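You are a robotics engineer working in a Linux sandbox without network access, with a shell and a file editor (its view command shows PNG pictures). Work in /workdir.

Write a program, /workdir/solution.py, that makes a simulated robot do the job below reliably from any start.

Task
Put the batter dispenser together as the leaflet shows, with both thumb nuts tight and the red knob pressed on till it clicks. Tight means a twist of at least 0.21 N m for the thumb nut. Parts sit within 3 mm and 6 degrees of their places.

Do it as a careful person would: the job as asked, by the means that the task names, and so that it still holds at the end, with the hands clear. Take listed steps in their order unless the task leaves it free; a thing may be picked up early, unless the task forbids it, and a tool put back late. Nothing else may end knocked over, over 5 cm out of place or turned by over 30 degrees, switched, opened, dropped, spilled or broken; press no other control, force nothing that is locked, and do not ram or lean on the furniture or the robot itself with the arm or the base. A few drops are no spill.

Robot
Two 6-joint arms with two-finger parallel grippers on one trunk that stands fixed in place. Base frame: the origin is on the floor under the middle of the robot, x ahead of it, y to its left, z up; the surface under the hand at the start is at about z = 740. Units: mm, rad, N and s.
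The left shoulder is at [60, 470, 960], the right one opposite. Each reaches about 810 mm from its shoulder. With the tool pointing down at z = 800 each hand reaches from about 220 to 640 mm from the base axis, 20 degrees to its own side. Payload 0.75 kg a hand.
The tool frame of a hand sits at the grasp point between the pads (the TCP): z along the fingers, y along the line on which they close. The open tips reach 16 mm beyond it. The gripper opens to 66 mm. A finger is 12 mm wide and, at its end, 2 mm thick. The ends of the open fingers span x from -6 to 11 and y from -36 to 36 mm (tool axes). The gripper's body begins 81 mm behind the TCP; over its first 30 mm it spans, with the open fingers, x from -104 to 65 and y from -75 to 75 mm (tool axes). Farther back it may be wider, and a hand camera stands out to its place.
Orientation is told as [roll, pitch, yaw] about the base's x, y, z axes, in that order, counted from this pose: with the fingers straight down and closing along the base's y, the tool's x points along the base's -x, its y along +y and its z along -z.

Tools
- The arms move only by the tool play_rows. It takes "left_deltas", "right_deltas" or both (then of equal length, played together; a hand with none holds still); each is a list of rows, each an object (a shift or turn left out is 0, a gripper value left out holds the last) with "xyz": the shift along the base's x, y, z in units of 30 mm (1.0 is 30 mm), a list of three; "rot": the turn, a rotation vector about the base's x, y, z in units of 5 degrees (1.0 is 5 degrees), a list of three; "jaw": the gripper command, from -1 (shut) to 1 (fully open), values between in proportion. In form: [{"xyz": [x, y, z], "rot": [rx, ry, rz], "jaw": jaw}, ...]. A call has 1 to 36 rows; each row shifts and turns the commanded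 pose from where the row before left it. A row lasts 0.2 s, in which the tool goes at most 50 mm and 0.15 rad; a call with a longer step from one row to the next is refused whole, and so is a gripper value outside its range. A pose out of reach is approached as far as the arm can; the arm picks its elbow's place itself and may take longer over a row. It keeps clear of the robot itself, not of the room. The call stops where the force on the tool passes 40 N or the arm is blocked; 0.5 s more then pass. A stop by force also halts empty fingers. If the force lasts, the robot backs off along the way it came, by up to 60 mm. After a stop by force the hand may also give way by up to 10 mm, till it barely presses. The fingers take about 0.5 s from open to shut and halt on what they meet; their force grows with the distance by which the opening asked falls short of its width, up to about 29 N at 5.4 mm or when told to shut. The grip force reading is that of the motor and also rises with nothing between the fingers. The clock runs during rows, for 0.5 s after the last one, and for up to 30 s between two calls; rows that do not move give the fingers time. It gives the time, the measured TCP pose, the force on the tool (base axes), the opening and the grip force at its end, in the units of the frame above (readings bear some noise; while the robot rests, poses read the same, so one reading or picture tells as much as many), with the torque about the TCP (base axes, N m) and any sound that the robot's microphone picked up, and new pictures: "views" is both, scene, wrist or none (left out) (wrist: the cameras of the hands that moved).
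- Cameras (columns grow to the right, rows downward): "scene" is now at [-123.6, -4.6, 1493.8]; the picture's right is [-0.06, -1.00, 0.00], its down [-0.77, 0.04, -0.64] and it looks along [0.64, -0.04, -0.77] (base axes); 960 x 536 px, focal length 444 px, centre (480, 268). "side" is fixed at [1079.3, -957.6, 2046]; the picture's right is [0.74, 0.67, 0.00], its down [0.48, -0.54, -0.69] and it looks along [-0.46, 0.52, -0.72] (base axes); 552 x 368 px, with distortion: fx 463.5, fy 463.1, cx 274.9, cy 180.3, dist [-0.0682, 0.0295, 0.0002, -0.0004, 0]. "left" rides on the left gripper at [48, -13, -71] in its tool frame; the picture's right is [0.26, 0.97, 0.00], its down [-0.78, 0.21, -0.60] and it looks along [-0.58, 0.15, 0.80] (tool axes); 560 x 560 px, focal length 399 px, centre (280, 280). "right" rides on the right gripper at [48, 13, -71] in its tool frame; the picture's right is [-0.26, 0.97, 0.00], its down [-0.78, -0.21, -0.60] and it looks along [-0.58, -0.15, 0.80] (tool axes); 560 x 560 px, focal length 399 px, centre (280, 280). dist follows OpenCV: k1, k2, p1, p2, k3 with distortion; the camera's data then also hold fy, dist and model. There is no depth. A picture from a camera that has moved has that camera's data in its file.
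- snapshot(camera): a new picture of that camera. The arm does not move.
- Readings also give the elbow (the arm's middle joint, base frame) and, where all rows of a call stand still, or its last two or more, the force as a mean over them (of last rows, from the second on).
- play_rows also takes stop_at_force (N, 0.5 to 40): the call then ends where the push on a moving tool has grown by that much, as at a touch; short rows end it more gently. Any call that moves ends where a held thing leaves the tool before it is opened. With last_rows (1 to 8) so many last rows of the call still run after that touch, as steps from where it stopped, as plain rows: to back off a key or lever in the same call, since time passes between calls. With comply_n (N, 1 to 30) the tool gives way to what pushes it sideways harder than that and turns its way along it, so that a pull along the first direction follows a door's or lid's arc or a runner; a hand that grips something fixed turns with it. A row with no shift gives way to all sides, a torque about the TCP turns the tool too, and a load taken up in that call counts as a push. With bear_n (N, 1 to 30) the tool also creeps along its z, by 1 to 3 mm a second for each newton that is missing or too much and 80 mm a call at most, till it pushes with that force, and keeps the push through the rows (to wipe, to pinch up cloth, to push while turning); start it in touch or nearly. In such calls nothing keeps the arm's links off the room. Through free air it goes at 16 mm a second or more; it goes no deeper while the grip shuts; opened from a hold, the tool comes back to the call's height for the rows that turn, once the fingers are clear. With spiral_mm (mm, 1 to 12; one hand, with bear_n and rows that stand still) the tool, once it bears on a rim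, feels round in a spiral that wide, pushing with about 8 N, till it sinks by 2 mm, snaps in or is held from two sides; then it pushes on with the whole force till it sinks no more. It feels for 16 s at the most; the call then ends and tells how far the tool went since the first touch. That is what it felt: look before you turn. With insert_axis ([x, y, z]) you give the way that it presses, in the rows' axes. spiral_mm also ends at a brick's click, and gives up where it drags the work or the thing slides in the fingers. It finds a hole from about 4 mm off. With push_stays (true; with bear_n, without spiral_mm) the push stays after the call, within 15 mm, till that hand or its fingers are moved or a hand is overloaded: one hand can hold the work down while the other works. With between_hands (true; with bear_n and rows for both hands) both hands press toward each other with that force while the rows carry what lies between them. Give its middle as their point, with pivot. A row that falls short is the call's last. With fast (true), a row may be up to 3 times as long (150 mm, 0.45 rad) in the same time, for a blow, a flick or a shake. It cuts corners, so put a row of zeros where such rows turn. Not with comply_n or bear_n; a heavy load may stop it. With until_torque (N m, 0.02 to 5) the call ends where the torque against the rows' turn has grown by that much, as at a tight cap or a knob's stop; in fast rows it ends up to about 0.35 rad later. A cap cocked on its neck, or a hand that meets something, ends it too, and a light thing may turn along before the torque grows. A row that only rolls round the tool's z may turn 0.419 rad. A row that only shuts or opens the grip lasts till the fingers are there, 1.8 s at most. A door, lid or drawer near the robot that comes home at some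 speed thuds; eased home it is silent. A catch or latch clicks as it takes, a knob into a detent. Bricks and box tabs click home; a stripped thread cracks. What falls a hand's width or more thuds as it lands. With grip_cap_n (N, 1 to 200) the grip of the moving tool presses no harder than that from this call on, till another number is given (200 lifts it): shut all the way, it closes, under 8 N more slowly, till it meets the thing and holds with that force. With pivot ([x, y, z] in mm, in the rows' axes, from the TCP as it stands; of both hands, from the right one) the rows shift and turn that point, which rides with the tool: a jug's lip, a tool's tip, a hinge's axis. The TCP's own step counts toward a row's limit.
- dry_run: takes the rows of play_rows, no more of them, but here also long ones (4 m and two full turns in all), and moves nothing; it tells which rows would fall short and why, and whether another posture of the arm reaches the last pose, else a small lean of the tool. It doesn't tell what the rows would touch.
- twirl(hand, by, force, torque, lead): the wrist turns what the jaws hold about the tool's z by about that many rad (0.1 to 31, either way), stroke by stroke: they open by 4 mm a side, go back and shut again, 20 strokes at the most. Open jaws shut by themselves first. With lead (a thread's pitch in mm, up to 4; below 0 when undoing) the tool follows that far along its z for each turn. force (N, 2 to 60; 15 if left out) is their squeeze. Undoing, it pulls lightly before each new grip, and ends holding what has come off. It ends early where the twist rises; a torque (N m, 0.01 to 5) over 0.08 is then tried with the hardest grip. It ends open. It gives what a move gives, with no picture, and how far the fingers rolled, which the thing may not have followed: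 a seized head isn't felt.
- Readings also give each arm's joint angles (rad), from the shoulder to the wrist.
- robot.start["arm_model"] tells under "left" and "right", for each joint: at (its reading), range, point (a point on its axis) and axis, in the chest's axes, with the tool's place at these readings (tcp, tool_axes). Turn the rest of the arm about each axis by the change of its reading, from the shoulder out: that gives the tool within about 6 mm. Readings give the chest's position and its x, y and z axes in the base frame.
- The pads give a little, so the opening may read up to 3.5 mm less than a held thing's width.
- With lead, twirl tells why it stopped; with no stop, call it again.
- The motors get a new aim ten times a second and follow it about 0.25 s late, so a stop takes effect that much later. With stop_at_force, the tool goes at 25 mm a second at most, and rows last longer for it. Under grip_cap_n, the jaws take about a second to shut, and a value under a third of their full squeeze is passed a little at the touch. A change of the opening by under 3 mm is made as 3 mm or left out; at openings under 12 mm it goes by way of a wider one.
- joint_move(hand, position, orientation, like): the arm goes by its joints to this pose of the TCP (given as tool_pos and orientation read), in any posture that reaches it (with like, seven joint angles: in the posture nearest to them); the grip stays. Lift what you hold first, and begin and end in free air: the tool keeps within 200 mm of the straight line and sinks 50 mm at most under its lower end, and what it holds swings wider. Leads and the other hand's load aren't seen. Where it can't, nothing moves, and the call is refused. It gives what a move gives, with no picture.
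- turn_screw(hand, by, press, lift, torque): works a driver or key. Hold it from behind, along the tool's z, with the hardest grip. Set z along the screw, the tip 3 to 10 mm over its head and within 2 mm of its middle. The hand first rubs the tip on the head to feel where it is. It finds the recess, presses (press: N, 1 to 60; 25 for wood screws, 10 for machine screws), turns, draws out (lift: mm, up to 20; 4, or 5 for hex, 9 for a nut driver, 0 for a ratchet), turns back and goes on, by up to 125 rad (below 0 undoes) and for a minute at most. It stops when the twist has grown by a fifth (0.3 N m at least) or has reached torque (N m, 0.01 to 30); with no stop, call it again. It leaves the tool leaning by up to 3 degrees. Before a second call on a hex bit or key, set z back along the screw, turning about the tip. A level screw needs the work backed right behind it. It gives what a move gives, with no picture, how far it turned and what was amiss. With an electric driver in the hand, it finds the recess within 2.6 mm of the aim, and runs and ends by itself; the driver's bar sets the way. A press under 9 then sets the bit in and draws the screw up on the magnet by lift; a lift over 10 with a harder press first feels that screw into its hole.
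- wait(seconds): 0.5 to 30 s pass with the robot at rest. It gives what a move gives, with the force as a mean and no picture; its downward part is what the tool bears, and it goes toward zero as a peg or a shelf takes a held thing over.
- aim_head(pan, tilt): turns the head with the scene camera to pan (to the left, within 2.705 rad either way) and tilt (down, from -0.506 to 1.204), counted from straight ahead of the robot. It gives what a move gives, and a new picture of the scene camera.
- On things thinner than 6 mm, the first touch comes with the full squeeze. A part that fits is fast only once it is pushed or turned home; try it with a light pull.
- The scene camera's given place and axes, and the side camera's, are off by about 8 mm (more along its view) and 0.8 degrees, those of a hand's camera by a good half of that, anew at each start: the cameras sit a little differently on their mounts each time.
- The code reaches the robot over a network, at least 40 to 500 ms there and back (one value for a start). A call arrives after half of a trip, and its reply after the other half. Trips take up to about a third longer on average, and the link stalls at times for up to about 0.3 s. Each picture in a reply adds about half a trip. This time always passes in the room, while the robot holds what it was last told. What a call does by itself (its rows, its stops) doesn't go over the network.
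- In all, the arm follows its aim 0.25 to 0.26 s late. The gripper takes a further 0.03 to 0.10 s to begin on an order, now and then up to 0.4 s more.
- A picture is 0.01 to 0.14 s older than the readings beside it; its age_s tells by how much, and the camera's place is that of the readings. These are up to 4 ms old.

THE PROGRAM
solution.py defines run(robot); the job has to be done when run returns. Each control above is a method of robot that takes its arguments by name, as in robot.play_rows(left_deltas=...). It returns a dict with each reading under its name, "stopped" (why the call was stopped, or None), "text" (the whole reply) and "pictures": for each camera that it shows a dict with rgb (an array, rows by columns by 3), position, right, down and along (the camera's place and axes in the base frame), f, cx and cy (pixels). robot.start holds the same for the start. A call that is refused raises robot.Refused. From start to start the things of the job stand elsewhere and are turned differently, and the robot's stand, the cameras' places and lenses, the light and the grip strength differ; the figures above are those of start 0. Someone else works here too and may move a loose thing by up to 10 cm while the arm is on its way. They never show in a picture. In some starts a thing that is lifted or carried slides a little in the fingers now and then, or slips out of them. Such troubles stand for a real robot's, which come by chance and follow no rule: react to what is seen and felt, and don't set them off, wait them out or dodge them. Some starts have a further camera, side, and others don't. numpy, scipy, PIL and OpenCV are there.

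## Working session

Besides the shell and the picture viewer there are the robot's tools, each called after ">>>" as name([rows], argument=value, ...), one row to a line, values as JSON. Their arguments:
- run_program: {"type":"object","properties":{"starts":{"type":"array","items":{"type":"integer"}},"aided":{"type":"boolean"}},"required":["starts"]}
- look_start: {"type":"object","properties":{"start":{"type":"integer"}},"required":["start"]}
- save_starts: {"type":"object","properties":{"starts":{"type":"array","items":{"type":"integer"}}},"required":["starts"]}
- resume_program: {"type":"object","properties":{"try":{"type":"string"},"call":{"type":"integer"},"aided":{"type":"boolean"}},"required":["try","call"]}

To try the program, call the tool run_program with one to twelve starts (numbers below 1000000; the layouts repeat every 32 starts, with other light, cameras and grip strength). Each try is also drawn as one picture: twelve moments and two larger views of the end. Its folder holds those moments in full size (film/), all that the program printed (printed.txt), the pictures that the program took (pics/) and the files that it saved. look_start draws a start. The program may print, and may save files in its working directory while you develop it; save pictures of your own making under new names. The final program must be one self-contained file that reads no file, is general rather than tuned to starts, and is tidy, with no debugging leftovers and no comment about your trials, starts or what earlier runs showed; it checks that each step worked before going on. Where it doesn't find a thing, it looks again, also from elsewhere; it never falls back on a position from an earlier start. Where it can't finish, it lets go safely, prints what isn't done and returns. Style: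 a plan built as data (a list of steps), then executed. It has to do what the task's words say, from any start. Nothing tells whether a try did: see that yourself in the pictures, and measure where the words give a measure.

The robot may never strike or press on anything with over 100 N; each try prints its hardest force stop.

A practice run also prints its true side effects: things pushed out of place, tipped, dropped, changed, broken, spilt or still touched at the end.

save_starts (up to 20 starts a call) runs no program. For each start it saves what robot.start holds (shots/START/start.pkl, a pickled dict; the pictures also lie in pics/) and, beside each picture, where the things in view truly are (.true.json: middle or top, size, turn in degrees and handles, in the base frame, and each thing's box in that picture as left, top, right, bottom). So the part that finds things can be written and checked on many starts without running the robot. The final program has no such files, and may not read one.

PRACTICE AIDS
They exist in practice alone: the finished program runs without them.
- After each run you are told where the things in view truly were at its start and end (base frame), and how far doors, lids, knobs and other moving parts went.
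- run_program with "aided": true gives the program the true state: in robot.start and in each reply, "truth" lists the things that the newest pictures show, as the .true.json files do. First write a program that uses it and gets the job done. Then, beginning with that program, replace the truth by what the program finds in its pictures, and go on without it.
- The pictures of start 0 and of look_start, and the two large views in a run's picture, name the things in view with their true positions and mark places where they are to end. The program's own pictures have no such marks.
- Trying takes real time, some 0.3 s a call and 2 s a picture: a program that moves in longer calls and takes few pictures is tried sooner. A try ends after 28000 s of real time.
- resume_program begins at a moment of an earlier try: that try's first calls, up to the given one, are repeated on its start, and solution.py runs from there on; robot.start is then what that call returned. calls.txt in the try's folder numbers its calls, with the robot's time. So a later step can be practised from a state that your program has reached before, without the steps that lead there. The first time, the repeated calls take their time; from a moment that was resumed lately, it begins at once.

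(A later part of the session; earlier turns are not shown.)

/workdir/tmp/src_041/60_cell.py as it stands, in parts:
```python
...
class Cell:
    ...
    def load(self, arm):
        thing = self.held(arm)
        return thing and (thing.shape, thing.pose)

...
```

```bash
cd /workdir; cat src/80_build.py
```

```text
# ---------------------------------------------------------------- putting parts together

SNUG = 0.14  # N m; a nut that runs freely takes less
SQUEEZE = 28  # N; fingers that grip harder may drag the base round rather than slip on a tight nut


class Gate(NamedTuple):
    """Where a part that is lowered onto its seat first meets its `host`: at the host's `marks`, `height` above the seat."""
    host: str
    height: float
    marks: list


class Seat(NamedTuple):
    """A part's place in the base's frame, the gates on its way down, and the `host` that then bears it.

    It is aimed to `within` mm, let go `drop` above its place, and may then sink by `sinks`.
    """
    part: str
    at: tuple
    gates: list
    host: str = "base"
    drop: float = 0.0
    within: float = 0.7
    sinks: float = 0.0

    @property
    def home(self):
        return next(gate for gate in self.gates if gate.host == self.host)


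class Builder(Hands):
    """Does the steps of the plan."""

    def line_up(self, thing, arm, gate, scale=1.0):
        """Looks at a part and a gate with both hands and fits the two to each other; tells whether the part was seen."""
        base, host = self.named("base"), self.named(gate.host)
        marks, views = carry(host.pose, gate.marks), [arm.look()]
        for mark in sorted(marks, key=lambda mark: norm(mark - arm.other.tool[:3, 3])):
            near = mark + 8 * unit(views[0].eye - mark)
            eyes = [views[0].eye] if views[0].sees(near[None], self.scenery(), 20)[0] else []
            for _ in range(2 - len(eyes) if len(marks) == 1 else 1):
                views += self.watch(arm.other, mark, eyes) or self.watch(arm.other, mark + 15 * UP, eyes)
                eyes.append(views[-1].eye)
        self.agree(views, marks.mean(0))
        self.refit(base, views, (1, 4, 11), 0.42)
        if base.missed:
            self.doubted = True
            raise Trouble("the base is not where it was")
        if host is not base:
            self.refit(host, views, (1, 4), 0.42)
        if not self.refit(thing, views, (scale, 4, 10)):
            return False
        guesses = [host.guess(), thing.guess()]
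        polish(guesses, views, self.screens(thing, host), marks, reaches=(4, 3, 2, 2))
        self.put(host, guesses[0].pose)
        self.put(thing, guesses[1].pose)
        note("  lined", guesses[0].moved, guesses[1].moved)
        return True

    def find_base(self):
        """Finds the base anew if it has been missed, and sees that the rod stands upright while no bar holds it."""
        base, rod = self.named("base"), self.named("rod")
        if self.doubted and not self.refit(base, self.look_round(base.centre, 230), (2, 6, 14), 0.5):
            self.put(base, self.search_base(base))
        if self.doubted and rod.host:
            self.put(rod, base.pose @ frame(ROD_SEAT))
            if any(thing.name == "bar" for thing in self.things):
                self.refit(rod, self.look_round(carry(rod.pose, ROD_TIP) - 40 * UP, 170), (2, 6, 14, 22), enough=1)
            if tilt_of(rod.pose) > 6:
                self.straighten(rod, base.pose @ frame(ROD_SEAT))
        self.doubted = False
        return base

    def straighten(self, rod, upright):
        """Takes a rod that leans in the funnel by its top, and swings it upright."""
        clutter = self.clutter(without=[thing for thing in self.things if rod in (thing, thing.host)])
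        costs = np.array([self.carry_costs(rod, arm, rod.pose, upright[None], 5, clutter)[0] for arm in self.arms])
        arm, grip = self.arms[costs.min(1).argmin()], rod.kind.grips[costs.min(0).argmin()]
        note("straighten", arm.name, costs.min(), tilt_of(rod.pose))
        if costs.min() == np.inf:
            raise Trouble("the rod leans where no hand can take it")
        if self.held(arm):
            self.put_aside(self.held(arm))
        self.park(arm.other)
        self.travel(arm, rod.pose @ grip @ frame([0, 0, -45]), rod.kind.opening)
        self.refit(rod, [arm.look()], (1, 3))
        self.close_on(rod, arm, grip)
        swing = [nudge(rod.pose, share * gap(raised(upright, 1), rod.pose)) for share in np.linspace(0.2, 1, 5)]
        arm.follow(arm.joints(np.array(swing) @ grip), 4, pressing=True)
        arm.grip(rod.kind.opening)
        self.put(rod, upright)
        self.withdraw(arm)

    def search_base(self, base):
        """The pose of a base that has been moved, sought from above all that may stand on it."""
        things, fixtures, bare = self.things, self.fixtures, Thing("base")
        top = max(carry(thing.pose, thing.shape.skin)[:, 2].max() for thing in things if thing is base or thing.host)
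        self.things = [thing for thing in things if thing is not base and not thing.host]
        self.fixtures = np.vstack([fixtures, grid(*[np.arange(-180, 181, 15)] * 2, [0]) + [*base.centre[:2], top]])
        try:
            if not self.seek(bare, base.centre, 130, 300):
                raise Trouble("the base is nowhere to be seen")
        finally:
            self.things, self.fixtures = things, fixtures
        return max(bare.pose @ base.kind.turns, key=lambda pose: pose[:, 0] @ base.pose[:, 0])

    def target(self, seat, gate, turned):
        """Where the part is to end: on the base's seat, or wherever the loose thing that it goes over stands."""
        T = self.named("base").pose @ frame(seat.at) @ turned
        if gate.host != "base":
            T[:2, 3] = carry(self.named(gate.host).pose, gate.marks[0])[:2]
        return T

    def approach(self, seat):
        """The pose in which a part is let go, and how high above that it is brought in."""
        return self.named("base").pose @ frame(seat.at + seat.drop * UP), seat.gates[0].height + 16 - seat.drop

    def choose(self, seat, taken=()):
        """The loose part for a seat: of two like ones, that which lies farther along the base's x axis."""
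        loose = [thing for thing in self.things if thing.name == seat.part and not thing.host and thing not in taken]
        for thing in loose:
            self.locate(thing)
        return max(loose, key=lambda thing: (thing.arm is not None, thing.centre @ self.named("base").pose[:3, 0]))

    def make_room(self, seats):
        """Moves each part that could not be fetched once the assembly has grown."""
        base, built, taken = self.named("base"), [], []
        base.pose = max(base.pose @ base.kind.turns, key=lambda pose: pose[:2, 0] @ [0.6, 0.8])
        for seat in seats:
            thing, (end, rise) = self.choose(seat, taken), self.approach(seat)
            if thing.arm:
                self.put_aside(thing)
            now, then = (self.best_carry(thing, thing.pose, end, rise, self.clutter(without=taken + [thing], more=more))[0]
                         for more in ([], built))
            note("room", thing.name, now, then)
            if thing.shape.radius < 40 and then > max(now + 3, 7) or then > now + 20:
                self.relay(thing, end, rise, built, then)
            built.append((thing.shape, base.pose @ frame(seat.at)))
            taken.append(thing)

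    def scrub(self, thing, pose):
        """Rubs the held part round in a small spiral, and to and fro, while pressing it toward `pose`."""
        twist = min(3, 60 / norm(thing.shape.skin[:, :2], axis=1).max())
        path = [nudge(pose, np.r_[spin(angle) @ [min(0.5 + angle / 350, 2), 0, 0], 0, 0, twist * np.sin(angle / 25)])
                for angle in range(0, 900, 30)]
        arm = thing.arm
        arm.play(arm.reachable(arm.joints(np.array(path + [pose]) @ inverse(thing.pose))), pressing=True)

    def pass_gate(self, thing, seat, gate, turned):
        """Aims the held part at a gate and lowers it through, trying again a little aside where it catches."""
        arm, rod = thing.arm, self.named("rod")

        def entry(height):
            return frame(offset + (gate.height + height) * UP) @ self.target(seat, gate, turned)

        def sinks(depth, needed):
            arm.slide(entry(-depth) @ inverse(thing.pose), 1.5, pressing=True)
            note("peck", gap(thing.world, entry(0)), arm.reading("force"))
            if gap(entry(0), thing.world)[2] < needed:
                self.scrub(thing, entry(1 - depth))
                note("scrub", gap(thing.world, entry(0)), arm.reading("force"))
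            return gap(entry(0), thing.world)[2] >= needed

        for attempt in range(8):
            offset = spin(137.5 * attempt) @ [0.65 * max(attempt - 1, 0) ** 0.5, 0, 0]
            for _ in range(3):
                before = entry(0) @ inverse(thing.pose)
                self.feel(thing)
                if not self.line_up(thing, arm, gate):
                    raise Trouble(f"the {thing.name} is not to be seen in the hand")
                if gate.host == "rod" and gate.height > 6 and (rod.missed or tilt_of(rod.pose) > 6):
                    raise Trouble("the rod leans")
                change = norm(gap(entry(0) @ inverse(thing.pose), before))
                if change > 15:
                    raise Trouble(f"the {thing.name} has shifted")
                self.make_way(arm, entry(-5) @ inverse(thing.pose))
                arm.slide(entry(7) @ inverse(thing.pose), 8)
                if change < 4:
                    break
            arm.slide(entry(3) @ inverse(thing.pose), 8)
            arm.settle(entry(3) @ inverse(thing.pose), seat.within, 3)
            note("hover", gap(thing.world, entry(0)))
            if sinks(5, 1.5) and (gate.height < 6 or sinks(11, 6)):
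                return
            arm.slide(raised(arm.tool, 7), 4)
        raise Trouble(f"the {thing.name} does not go in")

    def sits(self, thing, arm, seat, turned, above, aside=4):
        """Looks whether a part is on its seat, or at most `above` over it and `aside` beside it."""
        seen = self.line_up(thing, arm, seat.home, 1.7)
        off = gap(thing.world, self.target(seat, seat.home, turned))
        note("sits", thing.name, seen, off)
        return seen and norm(off[:2]) < aside and -seat.sinks - 4 < off[2] < above and tilt_of(turned @ inverse(thing.world)) < 14

    def lower(self, thing, seat, turned):
        """Takes the held part down through its gates; it is lifted out again if it does not get to its seat."""
        arm, first = thing.arm, seat.gates[0]
        try:
            for gate in seat.gates:
                self.pass_gate(thing, seat, gate, turned)
            for attempt in range(3):
                end = raised(self.target(seat, seat.gates[-1], turned), seat.drop or -2)
                self.make_way(arm, end @ inverse(thing.pose))
                arm.slide(end @ inverse(thing.pose), 2.5, pressing=True)
                if gap(thing.world, end)[2] > 6 and attempt != 1:
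                    self.scrub(thing, raised(end, gap(thing.world, end)[2] - 4))
                    continue
                self.feel(thing)
                if self.sits(thing, arm, seat, turned, 3 * seat.drop + 4, 6):
                    return
            raise Trouble(f"the {thing.name} did not reach its seat")
        except Trouble:
            self.doubted = True
            if thing.arm:
                height = gap(thing.world, self.target(seat, first, turned))[2]
                self.park(arm.other)
                arm.slide(raised(arm.tool, max(first.height + 14 - height, 5)), 5)
            raise

    def mount(self, seat):
        """Takes a loose part to its seat, and makes sure that it stays there."""
        base = self.find_base()
        thing, (end, rise), first = self.choose(seat), self.approach(seat), seat.gates[0]
        turned, arm = inverse(end) @ self.fetch(thing, end, rise), thing.arm
        self.travel(arm, raised(self.target(seat, first, turned), first.height + 12) @ inverse(thing.pose))
        self.lower(thing, seat, turned)
        self.let_go(thing)
        thing.pose = self.target(seat, seat.home, np.eye(4))
        if not any(self.sits(thing, arm, seat, np.eye(4), 3) for _ in range(2)):
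            self.doubted = True
            raise Trouble(f"the {thing.name} did not stay in its seat")
        thing.host = self.named(seat.host)
        if thing.host is base and thing.name not in ("rod", "nut"):
            base.shape = base.shape.plus(thing.shape, seat.at)
            self.things.remove(thing)

    def mounted(self, seat):
        """The part on a seat, which is put there first if it is missing."""
        place = carry(self.find_base().pose, seat.at)
        for thing in self.things:
            if thing.name == seat.part and thing.host and norm(thing.pose[:3, 3] - place) < 50:
                return thing
        self.mount(seat)
        return self.mounted(seat)

    def stroke(self, nut, counts, slant):
        """The arm and the row of tool poses, in the nut's frame, that give the nut the best turn.

        The row has one of the `counts` of poses; `slant` is what each degree of the tool's lean counts against it.
        """
        clutter, best = self.clutter(without=[nut]), (-np.inf, None, None)
        leans, headings = np.arange(0, 51, 10), np.arange(360, -180, -15)
        grips = holds([12], headings, leans, short=2).reshape(len(headings), len(leans), 4, 4).swapaxes(0, 1)
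        for arm in self.arms:
            for lean, row, costs in zip(leans, grips, self.strain(arm, nut.pose @ grips, 44, clutter, 10, 30)):
                for start, count in product(range(24), counts):
                    merit = count / 2 - costs[start:start + count].max() - slant * lean
                    best = max(best, (merit, arm, row[start:start + count]), key=lambda choice: choice[0])
        if best[1] is None:
            raise Trouble("no hand can turn the nut")
        return best[1:]

    def nut_height(self, nut):
        """How far a nut still is from lying on the bar."""
        return inverse(nut.host.pose)[2] @ nut.pose[:, 3] - NUT_TIGHT

    def sight(self, nut, arm):
        """Betters the place of an upright nut by the hand's own camera."""
        upright = nut.pose[:3, :3]
        self.refit(nut, [arm.look()], (1, 3), 0.45, 0.6)
        nut.pose = frame(nut.centre - upright @ nut.shape.middle, upright)

    def twist(self, nut, arm, grips, step, **limit):
        """Grips a nut and turns it along the grips; tells whether the turn was made to its end."""
        arm.slide(nut.pose @ grips[0], 8)
        arm.settle(nut.pose @ grips[0], 1.2, 2)
        width = arm.grip(0, SQUEEZE)
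        if abs(width - nut.kind.width) > 3.5:
            arm.grip(44)
            self.withdraw(arm)
            self.doubted = True
            if width < 10 and not self.refit(nut, self.look_round(nut.centre, 130), good=0.45):
                nut.lose()
            raise Trouble("the fingers missed the nut")
        return arm.follow(arm.joints(nut.pose @ grips[1:]), step, pressing=True, **limit)

    def turn_back(self, nut, arm, grips):
        """Lets go of a nut and goes back along the grips; where the hand was drawn aside, it looks for the nut anew."""
        turns = -gap(arm.tool, nut.pose @ grips[0])[5] / 360
        aside = norm((carry(arm.tool, PAD) - nut.centre)[:2])
        note("turn", turns * 360, aside, arm.torque, (self.bench.reply["stopped"] or "")[:60])
        nut.pose = raised(nut.pose, -min(turns, max(self.nut_height(nut), 0)))
        arm.grip(44)
        arm.follow(arm.joints(nut.pose @ grips[:max(1, int(24 * turns))][::-1]))
        if aside > 3.5:
            self.sight(nut, arm)

    def run_down(self, nut, arm, grips):
        """Spins a nut down for a few turns, or until it resists; tells whether it does."""
        stiff = 0
        for _ in range(80 // (len(grips) - 1)):
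            stiff = 0 if self.twist(nut, arm, grips, 30, until_torque=SNUG) else stiff + 1
            self.turn_back(nut, arm, grips)
            if stiff == 2 or stiff and self.nut_height(nut) < 1:
                return True
        return False

    def pull(self, nut, arm, grips):
        """Turns a nut on as far as the fingers can without slipping; gives the twist that it takes.

        That is what the wrist bears then, less what it bears on gripping the nut anew.
        """
        self.twist(nut, arm, grips, 15)
        loaded = arm.torque
        arm.grip(34)
        note("open", arm.torque)
        arm.grip(0, SQUEEZE)
        twist = loaded - arm.torque
        note("pull", twist, loaded, arm.torque)
        self.turn_back(nut, arm, grips)
        return twist

    def pull_up(self, nut, arm, grips, torque):
        """Pulls a nut up while it resists; tells whether it came to take the torque over three pulls running."""
        twists = [self.pull(nut, arm, grips) for _ in range(3)]
        while SNUG / 2 < np.mean(twists[-3:]) < torque and len(twists) < 9:
            twists.append(self.pull(nut, arm, grips))
        return np.mean(twists[-3:]) >= torque

    def go_to_nut(self, nut, seat, counts, slant=0.0):
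        """Brings an open hand to the start of the best stroke on a nut; gives the arm and the stroke."""
        height = np.clip(NUT_TIGHT + self.nut_height(nut), NUT_TIGHT, seat.at[2])
        nut.pose = nut.host.pose @ frame([*seat.at[:2], height])
        arm, grips = self.stroke(nut, counts, slant)
        note("stroke", arm.name, len(grips), np.degrees(np.arccos(-grips[0, 2, 2])))
        self.park(arm.other)
        self.travel(arm, nut.pose @ grips[0] @ frame([0, 0, -30]), 44)
        self.sight(nut, arm)
        return arm, grips

    def leave_nut(self, nut, arm, seat):
        """Takes the hand off a nut, and looks how far down it is."""
        self.withdraw(arm)
        if not self.sits(nut, arm, seat, np.eye(4), 3):
            self.doubted = True
            raise Trouble("the nut is not to be seen on its stud")

    def tighten(self, seat, torque):
        """Screws a nut down until it lies on the bar and takes the torque."""
        nut = self.mounted(seat)
        for _ in range(5):
            arm, grips = self.go_to_nut(nut, seat, range(4, 10))
            resists = self.run_down(nut, arm, grips)
            self.leave_nut(nut, arm, seat)
            if resists:
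                arm, grips = self.go_to_nut(nut, seat, [4], 0.08)
                tight = self.pull_up(nut, arm, grips, torque)
                note("TIGHT", tight)
                self.leave_nut(nut, arm, seat)
                if tight and self.nut_height(nut) < 1.6:
                    return
        raise Trouble("the nut does not come tight")

    def press(self, seat):
        """Presses the knob with the shut fingertips, ever harder, until it clicks."""
        knob, rod = self.mounted(seat), self.named("rod")
        tips = np.array([frame(carry(rod.pose, KNOB_TOP), pointing(heading, lean)) @ frame([-4 - min(0.3 * lean, 3), 0, -16])
                         for heading in ROUND for lean in (0, 10, 20, 30, 40)])
        costs = np.array([self.strain(arm, tips, 0, self.clutter(without=[knob]), 15, 20) for arm in self.arms])
        if costs.min() == np.inf:
            raise Trouble("no hand can press the knob")
        arm, T = self.arms[costs.min(1).argmin()], tips[costs.min(0).argmin()]
        note("press", arm.name, costs.min(), np.degrees(np.arccos(-T[2, 2])))
        self.park(arm.other)
        self.travel(arm, raised(T, 18), 0)
        arm.slide(raised(T, 5), 5)
        arm.settle(raised(T, 5), 1)
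        aim, unloaded = T, arm.reading("force")[2]
        while not self.clicked() and arm.reading("force")[2] - unloaded < 36 and gap(T, arm.tool)[2] < 12 and gap(T, aim)[2] < 90:
            drift = gap(T, arm.tool) * [1, 1, 0, 1, 1, 1]
            aim = raised(nudge(aim, 0.8 * drift), -4)
            note("pressing", gap(arm.tool, T), gap(aim, T), arm.reading("force"))
            if not arm.play(arm.line(nudge(aim, np.r_[0, 0, 2, 0, 0, 0]), aim), pressing=True):
                break
        arm.play(arm.line(arm.place(arm.aim), raised(T, 18)), pressing=True)
        if not self.clicked():
            arm.grip(66)
            if not self.sits(knob, arm, seat, np.eye(4), 3):
                knob.lose()
            raise Trouble("the knob did not click")

    def clicked(self):
        return any(word in sound for sound in self.bench.sounds for word in ("snap", "click"))

    def recover(self, afresh):
        """Gets the hands clear after trouble; to start `afresh`, what they hold is set down."""
        for arm in self.arms:
            if not self.held(arm) and norm(gap(arm.tool, arm.rest)[:3]) > 30:
                self.withdraw(arm)
                self.park(arm)
        for thing in [thing for thing in self.things if thing.arm]:
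            self.feel(thing)
            if afresh:
                self.put_aside(thing)

    def stand_clear(self):
        """Sets down what the hands hold, and parks them."""
        for arm in 2 * self.arms:
            with suppress(Trouble, ValueError):
                if self.held(arm):
                    self.put_aside(self.held(arm))
            self.park(arm)
```

```bash
cd /workdir; cat src/90_plan.py; cat src/25_parts.py; cat tmp/t1.py; cat dev/tail.py
```

```text
# ---------------------------------------------------------------- the plan

CUP_SEAT = Seat("cup", (0, 0, 14), [Gate("base", 4, [(0, 0, 18)])], within=1)
POST_SEATS = [Seat("post", (x, 0, 14), [Gate("base", 24, [(x, 0, 38)])]) for x in (SPAN, -SPAN)]
FUNNEL_SEAT = Seat("funnel", (0, 0, 54), [Gate("base", 26, STUDS)])
VALVE_SEAT = Seat("rod", ROD_SEAT, [Gate("base", 105, [(0, 0, 165)])], within=3)
SPRING_SEAT = Seat("spring", (0, 0, 128.3), [Gate("rod", 61.7, [ROD_TIP])], "rod", drop=6)
RING_SEAT = Seat("ring", (0, 0, 128.3), [Gate("rod", 61.7, [ROD_TIP]), Gate("spring", 29.5, [SPRING_TOP])], "rod", drop=6)
BAR_SEAT = Seat("bar", (0, 0, 159), [Gate("rod", 31, [ROD_TIP]), Gate("base", 18, STUDS)])
NUT_SEATS = [Seat("nut", (x, 0, 173), [Gate("base", 4, [(x, 0, 177)])], sinks=6) for x in (SPAN, -SPAN)]
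KNOB_SEAT = Seat("knob", (0, 0, 186), [Gate("rod", 4, [ROD_TIP])], "rod", sinks=7)
SEATS = [CUP_SEAT, *POST_SEATS, FUNNEL_SEAT, VALVE_SEAT, SPRING_SEAT, RING_SEAT, BAR_SEAT, *NUT_SEATS, KNOB_SEAT]
TORQUE = 0.21

PLAN = [
    ("find the parts", Builder.take_stock),
    ("move the parts that would be shut in", Builder.make_room, SEATS),
    ("set the cup in the low ring", Builder.mount, CUP_SEAT),
    ("stand the first post in its socket", Builder.mount, POST_SEATS[0]),
    ("stand the second post in its socket", Builder.mount, POST_SEATS[1]),
    ("hang the funnel on the studs", Builder.mount, FUNNEL_SEAT),
    ("stand the valve rod in the funnel", Builder.mount, VALVE_SEAT),
    ("put the spring on the rod", Builder.mount, SPRING_SEAT),
    ("put the red ring on the rod", Builder.mount, RING_SEAT),
    ("lay the bar over the rod and the studs", Builder.mount, BAR_SEAT),
    ("set the first thumb nut on", Builder.mount, NUT_SEATS[0]),
    ("tighten the first thumb nut", Builder.tighten, NUT_SEATS[0], TORQUE),
    ("set the second thumb nut on", Builder.mount, NUT_SEATS[1]),
    ("tighten the second thumb nut", Builder.tighten, NUT_SEATS[1], TORQUE),
    ("set the red knob on the rod", Builder.mount, KNOB_SEAT),
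    ("press the knob till it clicks", Builder.press, KNOB_SEAT),
]


def attempt(builder, label, action, *arguments):
    """Tries a step of the plan until it works; tells whether it did."""
    for count in range(6):
        try:
            if count:
                builder.recover(afresh=count % 2 == 0)
            action(builder, *arguments)
            note("DONE", label)
            return True
        except (Trouble, ValueError) as trouble:
            print(f"Trying to {label}: {trouble}.")
            note("TROUBLE", trouble)
    return False


def run(robot):
    builder = Builder(robot)
    left = list(dropwhile(lambda step: attempt(builder, *step), PLAN))
    builder.stand_clear()
    print("Not done: " + "; ".join(step[0] for step in left) + "." if left else "The dispenser is put together.")
# ---------------------------------------------------------------- the kit

RACK = (310, -25, 750)  # where the bar is kept
SPAN = 78.0  # from the base's middle to a post
STUDS, ROD_SEAT = [(SPAN, 0, 177), (-SPAN, 0, 177)], (0, 0, 56)  # in the base's frame
NUT_TIGHT = 166.8  # the height in that frame of a nut that lies on the bar
ROD_TIP, KNOB_TOP = (0, 0, 134), (0, 0, 147)  # in the rod's frame
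SPRING_TOP, STUD_FOOT = (0, 0, 29.5), 137  # in the frames of the spring and of a post


def base_shape():
    shape = Shape("teal").box(0, 0, 0, 14, 94.4, 54.2, foot=False).lathe([(31, 14), (31, 18.2), (27.6, 18.2), (27.6, 14)], hidden=(0, 3))
    for x in (-SPAN, SPAN):
        shape.box(x, 0, 14, 37.8, 11, 11).loop(x, 0, 37.8, 6.25, 6.25)
    return shape


def funnel_shape():
    shape = Shape().lathe([(11.5, 0), (11.5, 10), (55.3, 67.8), (55.3, 105), (53, 105), (53, 68), (13.1, 13.7), (7.9, 13.7)])
    for x in (-SPAN, SPAN):
        shape.box(x * 73.5 / SPAN, 0, 97, 105, 19.5, 12.75).circle(x, 0, 105, 3.85)
    return shape


def bar_shape():
    shape = Shape("teal").box(0, 0, 0, 8, 93, 13)
    for x, radius in [(-SPAN, 3.6), (0, 4.85), (SPAN, 3.6)]:
        shape.circle(x, 0, 8, radius)
    return shape


def workplace_shape():
    shape = Shape().box(424.7, -232.2, 740, 748, 149.3, 82.1, foot=False).box(424.7, 182, 740, 748, 149.3, 82, foot=False)
    for y in (-195, -270):
        shape.box(530, y, 748, 767.3, 11.3, 11.3)
    return shape.lathe([(15.8, 748), (15.8, 759.3)], 435, -270)


def ground(spots):
    """The height of the table, or of a board on it, at these places."""
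    x, y = spots[..., 0], spots[..., 1]
    return TABLE * (x > 226) + 8.0 * ((abs(x - 424.7) < 149.3) & ((abs(y + 232.2) < 82.1) | (abs(y - 182) < 82)))


def leaflet_points(front, right):
    """The leaflets' slanting plane, whose foot is at x = `front`, from y = `right` on to the left."""
    height, y = grid(np.arange(0, 272, 7), np.arange(right, 900, 8)).T
    prop = grid(np.arange(0, 160, 7), [right], np.arange(0, 272, 7))
    return np.vstack([np.c_[0.58 * height, y, height], prop[prop[:, 0] > 0.58 * prop[:, 2]]]) + [front, 0, TABLE]


def unseen_points():
    """What the arms keep clear of until they have seen where things stand."""
    return np.vstack([grid(np.arange(200, 760, 12), np.arange(-500, 700, 12), [TABLE + 175]), leaflet_points(530, -600)])


def fixture_points(leaflet_edge):
    """The workplace, the leaflets behind it and the neighbouring kit, as points to keep clear of."""
    more = Shape().lathe([(27.3, 748), (27.3, 760.5), (12, 760.5)], 505, 185).lathe([(4, 748), (4, 760)], 435, -195)
    more.box(310, -65, 740, 750, 26, 5).box(310, 15, 740, 750, 26, 5).box(310, -25, 740, 746, 5, 40)
    more.box(425, 430, 740, 748, 150, 85).box(342, 420, 748, 770, 36, 64).lathe([(55, 748), (55, 823), (0, 823)], 510, 405)
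    beyond = grid(np.arange(260, 600, 12), np.arange(540, 900, 12), [790])
    return np.vstack([WORKPLACE.skin, more.skin, beyond, leaflet_points(587, leaflet_edge)])


PLUG = [(0, 0), (4.8, 1.2), (8.6, 4.4), (10.5, 9), (10.7, 15), (9, 19.5), (4, 26.3)]
BASE, FUNNEL, BAR, WORKPLACE = base_shape(), funnel_shape(), bar_shape(), workplace_shape()
LEAFLET, LEAFLET_POSE = Shape().box(153, 0, -3, 0, 153, 210, foot=False), frame([591.5, 0, TABLE], turn([0, -59.9, 0]))
CUP = Shape().lathe([(0, 0.4), (26, 0.4), (26, 25.7), (23.1, 25.7), (23.1, 4.5), (0, 4.5)])
POST = Shape().box(0, 0, 0, 137, 5.95, 5.95).lathe([(2.9, 137), (2.9, 161.8), (2, 163), (0, 163)], hidden=(1,))
ROD = Shape().lathe(PLUG + [(4, 68.5), (13.7, 68.5), (13.7, 72.3), (4, 72.3), (4, 132.5), (2.5, 134), (0, 134)], hidden=(7,))
SPRING = Shape().lathe([(6.9, 0.5), (6.9, 29.5), (5.3, 29.5)], hidden=(0,)).circle(0, 0, 1.7, 6.9)
RING = Shape("red").lathe([(8.3, 0.3), (13.3, 0.3), (13.3, 17.7), (8.3, 17.7), (8.3, 0.3)], hidden=(4,))
NUT = Shape("dark").lathe([(3.3, 0), (7, 0), (7, 5.8), (13.7, 5.8), (13.7, 17), (3.3, 17), (3.3, 0)], hidden=(6,))
KNOB = Shape("red").lathe([(4, 0.3), (14.8, 0.3), (14.8, 16.6), (14.2, 18.2), (12.4, 19.9), (8.7, 21.9), (4, 22.8), (0, 23)])
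import pickle,sys,numpy as np,glob
exec(''.join(open(f).read() for f in sorted(glob.glob('/workdir/src/[1-5]*.py'))))
np.set_printoptions(suppress=True,precision=1,linewidth=200)
r,lo,hi,h=sys.argv[1],int(sys.argv[2]),int(sys.argv[3]),sys.argv[4]
L=pickle.load(open(f'runs/{r}/log.pkl','rb')); S,SH=pickle.load(open(f'runs/{r}/states.pkl','rb'))
k=HANDS.index(h); lk=Links(L[0],h)
for i in range(lo,hi):
    d=L[i]; st=[s for s in S if s[0]<=i][-1]; err,stand=st[1][k]
    root=stand@nudge(frame(lk.shoulder),err[12:])@frame(-lk.shoulder); T=root@lk.pose(lk.read(d)+np.radians(err[:6]))
    pad=carry(T,PAD); nuts=[p for n,_,p,a in st[2] if n=='nut']; nut=min(nuts,key=lambda p:norm(p[:3,3]-pad))
    tr=[t for t in d.get('truth') or [] if 'nut' in t['name'] and t['centre'][2]>900]; b=[t for t in d.get('truth') or [] if t['name']=='dispenser base']
    rows=d['kw'].get(h+'_deltas') or [{}]
    print(i,len(rows),rows[0].get('jaw',''),d['kw'].get('until_torque',''),'w',d[h+'_gripper_width'],'pad-nut',pad-nut[:3,3],'y',np.round(T[:2,1],2),'true',[(t['centre'],t['yaw']) for t in tr],[t['yaw'] for t in b],'F',np.array(d[h+'_force']))


import os, pickle, time, traceback, resource
np.set_printoptions(suppress=True,precision=2,linewidth=200)
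START=int(os.getcwd().split('start')[-1].split('_')[0])
class Logged:
    def __init__(s,robot):
        s.robot=robot; s.Refused=robot.Refused; s.start=dict(robot.start); s.log=[]; s.count={}; s.keep(s.start,'start',{})
    def keep(s,r,name,kw):
        d={k:v for k,v in {**(s.log[-1] if name=='snapshot' else {}),**r}.items() if k!='pictures'}; d['control']=name; d['kw']=kw
        for c in r.get('pictures') or {}: s.count[c]=s.count.get(c,-1)+1
        d['pictures']={c:{k:(s.count[c] if k=='rgb' else v) for k,v in p.items()} for c,p in (r.get('pictures') or {}).items()}
        s.log.append(d)
    def __getattr__(s,name):
        def call(**kw):
            r=getattr(s.robot,name)(**kw); s.keep(r,name,kw); return r
        return call
def yaw_of(T):
    return np.degrees(np.arctan2(T[1, 0], T[0, 0]))
def show(T): return np.r_[T[:3,3],yaw_of(T),tilt_of(T)]
_run=run
def run(robot):
    global LOG,NOTES
    LOG=Logged(robot); NOTES=open('notes.txt','w',buffering=1)
    try: globals().get('experiment',_run)(LOG)
    except Exception: print(traceback.format_exc()[-1200:])
    finally:
        pickle.dump(LOG.log,open('log.pkl','wb')); pickle.dump((STATES,{k:vars(s) for k,s in SHAPES.items()}),open('states.pkl','wb'))
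        print('calls',len(LOG.log)-1,'cpu',round(time.process_time()),'MB',resource.getrusage(0).ru_maxrss//1024,'heard',CELLS[-1].bench.sounds)
STATES=[]; SHAPES={}; CELLS=[]
_init=Cell.__init__
def _hook(s,robot): _init(s,robot); CELLS.append(s)
Cell.__init__=_hook
def note(*w):
    print(f'[{len(LOG.log)-1}]',*[np.round(x,2) if isinstance(x,(float,np.floating)) else x for x in w],file=NOTES)
    c=CELLS[-1]
    for t in c.things: SHAPES.setdefault(id(t.shape),t.shape)
    STATES.append((len(LOG.log)-1,[(a.error.copy(),a.stand.copy()) for a in c.arms],[(t.name,id(t.shape),t.pose.copy(),t.arm and t.arm.name) for t in c.things if t.pose is not None]))
def tell(*names,cam='scene'):
    for t in LOG.snapshot(camera=cam).get('truth',[]):
        if any(n in t['name'] for n in names): note('   TRUE',t['name'],t['centre'],t['yaw'],t['tilt'],t['foot_top_z'])

def tip_rod(c,far,angle):
    rod=c.named('rod'); tip=carry(rod.pose,ROD_TIP); way=spin(angle)[:,0]; shift=frame(way*(far+10)-13*UP)
    Ts=np.array([frame(tip-9*UP-16*way,pointing(h,l))@frame([-4,0,-16]) for h in (angle+90,angle-90) for l in (0,15,30)])
    costs=np.array([c.strain(a,Ts,0,c.clutter(),15,20)+c.strain(a,frame(way*(far+10))@Ts,0,c.clutter(without=[t for t in c.things if t.host]),15,20) for a in c.arms])
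    arm,T=c.arms[costs.min(1).argmin()],Ts[costs.min(0).argmin()]; c.park(arm.other); c.park(arm); arm.grip(0); c.travel(arm,raised(T,25),0); arm.slide(T,6); arm.settle(T,1,2)
    arm.slide(shift@T,3); arm.slide(raised(arm.tool,40),6); c.park(arm); tell('valve rod')
TIP={87:('put the spring',52,200),59:('lay the bar',52,300)}
if START in TIP:
    k=[s[0].startswith(TIP[START][0]) for s in PLAN].index(True); PLAN.insert(k,('tip the rod',lambda c,*a:None if c.__dict__.setdefault('tipped',[]) else (c.tipped.append(1),tip_rod(c,*a)),*TIP[START][1:]))
_pull_up=Builder.pull_up
def pull_more(c,nut,arm,grips,torque):
    global SQUEEZE
    tight=_pull_up(c,nut,arm,grips,torque); keep=SQUEEZE
    try:
        for SQUEEZE in (keep,keep,200,200) if tight or nut.__dict__.setdefault('rounds',[]) else ():
            note('EXTRA',SQUEEZE); c.pull(nut,arm,grips)
    finally: SQUEEZE=keep
    return tight
Builder.pull_up=pull_more
_tighten=Builder.tighten
def tighten_once(c,seat,torque):
    n=[0]; inner=Builder.pull_up
    def counted(c,*a):
        n[0]+=1; return inner(c,*a) or n[0]>=3
    Builder.pull_up=counted
    try: _tighten(c,seat,torque)
    finally: Builder.pull_up=inner
PLAN[:]=[(s[0],tighten_once,*s[2:]) if s[1] is _tighten else s for s in PLAN]
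```

```bash
cd /workdir; grep -n "TROUBLE\|HEARD\|STOPPED\|TRUE\|STEP\|sits nut" runs/041_start60/notes.txt | cut -c1-200 | sed -n 1,120p
```

```text
336:[428] HEARD thud
337:[428] STOPPED right False stopped in row 9 (right hand): the held thing left the tool; the commanded pose is now the measured one
338:[428] TROUBLE the right arm was stopped on its way
339:[428] TROUBLE the nut slipped from the fingers
374:[475] sits nut True [-0.23  0.44  0.07  1.68  0.44  0.36]
381:[483] sits nut True [-0.82  0.15 -0.42  0.22 -0.1   0.08]
401:[550] sits nut True [-0.34  0.26 -3.44 -1.17  1.84 -0.01]
419:[607] sits nut True [-0.76 -0.02 -6.68 -1.14  1.22  0.03]
462:[689] sits nut True [-0.95  0.62 -6.34  0.08  2.21  0.07]
495:[743] sits nut True [ 1.01  0.75 -1.55  4.06 -1.45 -0.27]
502:[750] sits nut True [ -0.74  -0.61 -11.44  -0.58  -0.7   -0.06]
508:[754] sits nut True [ -0.67  -0.74 -11.26  -0.93  -1.04  -0.08]
509:[754] TROUBLE the nut did not stay in its seat
529:[792] sits nut True [-0.84  1.39 -1.08 -0.35  0.37  0.08]
536:[800] sits nut True [ -0.8   -1.76  -2.34 -32.27  14.14   0.2 ]
543:[806] sits nut True [ -0.68  -1.86  -2.19 -32.82  13.38   0.51]
544:[806] TROUBLE the nut did not stay in its seat
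563:[845] sits nut True [-0.26 -0.58 -2.42 -1.43  1.22  0.14]
570:[853] sits nut True [ -0.45  -0.36 -11.49  -0.51  -0.68   0.02]
576:[856] sits nut True [ -0.72  -0.68 -11.09  -0.17  -0.16  -0.  ]
577:[856] TROUBLE the nut did not stay in its seat
597:[896] sits nut True [ 0.78 -0.11 -0.77 -0.67  0.5   0.39]
604:[903] sits nut True [ -0.13  -0.37 -11.54  -0.6   -0.66  -0.2 ]
610:[905] sits nut True [ -0.24  -0.57 -11.46  -0.92  -1.09  -0.3 ]
611:[905] TROUBLE the nut did not stay in its seat
631:[946] sits nut True [ 0.65  0.37 -0.21 -1.75  0.31  0.01]
638:[953] sits nut True [ -0.23  -0.79 -11.48  -0.82  -0.83   0.08]
644:[956] sits nut True [ -0.49  -1.03 -10.93  -2.2    0.17   0.03]
645:[956] TROUBLE the nut did not stay in its seat
665:[997] sits nut True [ 0.55  1.2  -1.48  1.35 -0.61 -0.05]
672:[1003] sits nut True [  0.46   0.09 -11.41  -1.04  -0.97  -0.1 ]
678:[1005] sits nut True [  0.43   0.19 -11.39  -0.71  -1.16  -0.19]
679:[1005] TROUBLE the nut did not stay in its seat
```

```bash
cd /workdir; python3 tmp/see.py 041_start60 743-754:nut:30 ; python3 - <<'E'
import pickle
L=pickle.load(open('/workdir/runs/041_start60/log.pkl','rb'))
last=None
for i,d in enumerate(L):
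    tr=[(t['name'][:14],t['centre'],t['yaw'],t['tilt'],t['foot_top_z']) for t in d.get('truth') or [] if 'nut' in t['name']]
    if tr and (i>686 and i<760 or i<3 or 420<i<440) and tr!=last: print(i,tr); last=tr
E
```

```text
0 [('thumb nut', [386.0, 51.0, 756.0], -171.0, 0, [748.0, 765.0]), ('thumb nut', [326.0, 105.0, 756.0], -134.0, 0, [748.0, 765.0])]
423 [('thumb nut', [386.0, 51.0, 756.0], -171.0, 0, [748.0, 765.0]), ('thumb nut', [327.0, 105.0, 757.0], -134.0, 0, [748.0, 765.0])]
424 [('thumb nut', [386.0, 51.0, 756.0], -171.0, 0, [748.0, 765.0]), ('thumb nut', [326.0, 103.0, 780.0], -134.0, 0, [771.0, 788.0])]
426 [('thumb nut', [386.0, 51.0, 756.0], -171.0, 0, [748.0, 765.0]), ('thumb nut', [326.0, 103.0, 789.0], -134.0, 0, [780.0, 797.0])]
427 [('thumb nut', [386.0, 51.0, 756.0], -171.0, 0, [748.0, 765.0]), ('thumb nut', [326.0, 103.0, 789.0], -134.0, 0, [780.0, 798.0])]
428 [('thumb nut', [386.0, 51.0, 756.0], -171.0, 0, [748.0, 765.0]), ('thumb nut', [463.0, -34.0, 755.0], -135.0, 146, [737.0, 773.0])]
687 [('thumb nut', [432.0, -59.0, 915.0], -52.0, 0, [907.0, 924.0]), ('thumb nut', [463.0, -34.0, 755.0], -133.0, 147, [737.0, 772.0])]
695 [('thumb nut', [432.0, -59.0, 915.0], -51.0, 0, [907.0, 924.0]), ('thumb nut', [463.0, -34.0, 755.0], -133.0, 147, [737.0, 772.0])]
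696 [('thumb nut', [432.0, -59.0, 915.0], -51.0, 0, [907.0, 924.0]), ('thumb nut', [467.0, -34.0, 755.0], -128.0, 148, [738.0, 772.0])]
697 [('thumb nut', [432.0, -59.0, 915.0], -51.0, 0, [907.0, 924.0]), ('thumb nut', [465.0, -33.0, 781.0], -128.0, 148, [764.0, 798.0])]
698 [('thumb nut', [432.0, -59.0, 915.0], -51.0, 0, [907.0, 924.0]), ('thumb nut', [465.0, -33.0, 781.0], -128.0, 148, [765.0, 798.0])]
699 [('thumb nut', [432.0, -59.0, 915.0], -51.0, 0, [907.0, 924.0]), ('thumb nut', [468.0, -1.0, 835.0], -128.0, 148, [818.0, 851.0])]
700 [('thumb nut', [432.0, -59.0, 915.0], -51.0, 0, [907.0, 924.0]), ('thumb nut', [306.0, 41.0, 825.0], -79.0, 177, [816.0, 835.0])]
701 [('thumb nut', [432.0, -59.0, 915.0], -51.0, 0, [907.0, 924.0]), ('thumb nut', [305.0, 42.0, 786.0], -79.0, 178, [776.0, 795.0])]
703 [('thumb nut', [432.0, -59.0, 915.0], -51.0, 0, [907.0, 924.0]), ('thumb nut', [306.0, 42.0, 767.0], -79.0, 178, [758.0, 776.0])]
704 [('thumb nut', [432.0, -59.0, 915.0], -51.0, 0, [907.0, 924.0]), ('thumb nut', [306.0, 42.0, 760.0], -79.0, 178, [751.0, 769.0])]
705 [('thumb nut', [432.0, -59.0, 915.0], -51.0, 0, [907.0, 924.0]), ('thumb nut', [308.0, 43.0, 756.0], -79.0, 180, [748.0, 765.0])]
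722 [('thumb nut', [432.0, -59.0, 915.0], -51.0, 0, [907.0, 924.0]), ('thumb nut', [309.0, 42.0, 757.0], -80.0, 180, [748.0, 765.0])]
723 [('thumb nut', [432.0, -59.0, 915.0], -51.0, 0, [907.0, 924.0]), ('thumb nut', [309.0, 42.0, 785.0], -80.0, 180, [776.0, 793.0])]
725 [('thumb nut', [432.0, -59.0, 915.0], -51.0, 0, [907.0, 924.0]), ('thumb nut', [285.0, -137.0, 968.0], -54.0, 170, [956.0, 980.0])]
726 [('thumb nut', [432.0, -59.0, 915.0], -51.0, 0, [907.0, 924.0]), ('thumb nut', [398.0, -212.0, 938.0], -61.0, 178, [929.0, 948.0])]
728 [('thumb nut', [432.0, -59.0, 915.0], -51.0, 0, [907.0, 924.0]), ('thumb nut', [399.0, -211.0, 939.0], -61.0, 177, [930.0, 948.0])]
731 [('thumb nut', [432.0, -59.0, 915.0], -51.0, 0, [907.0, 924.0]), ('thumb nut', [399.0, -211.0, 939.0], -61.0, 177, [930.0, 949.0])]
733 [('thumb nut', [432.0, -59.0, 915.0], -51.0, 0, [907.0, 924.0]), ('thumb nut', [399.0, -211.0, 937.0], -62.0, 178, [927.0, 946.0])]
734 [('thumb nut', [432.0, -59.0, 915.0], -51.0, 0, [907.0, 924.0]), ('thumb nut', [399.0, -212.0, 932.0], -62.0, 178, [923.0, 941.0])]
735 [('thumb nut', [432.0, -59.0, 915.0], -51.0, 0, [907.0, 924.0]), ('thumb nut', [400.0, -211.0, 935.0], -61.0, 177, [926.0, 945.0])]
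736 [('thumb nut', [432.0, -59.0, 915.0], -51.0, 0, [907.0, 924.0]), ('thumb nut', [400.0, -211.0, 926.0], -62.0, 178, [916.0, 935.0])]
741 [('thumb nut', [432.0, -59.0, 915.0], -51.0, 0, [907.0, 924.0]), ('thumb nut', [400.0, -212.0, 926.0], -62.0, 178, [916.0, 935.0])]
744 [('thumb nut', [432.0, -59.0, 915.0], -51.0, 0, [907.0, 924.0]), ('thumb nut', [398.0, -212.0, 915.0], -63.0, 180, [907.0, 924.0])]
```

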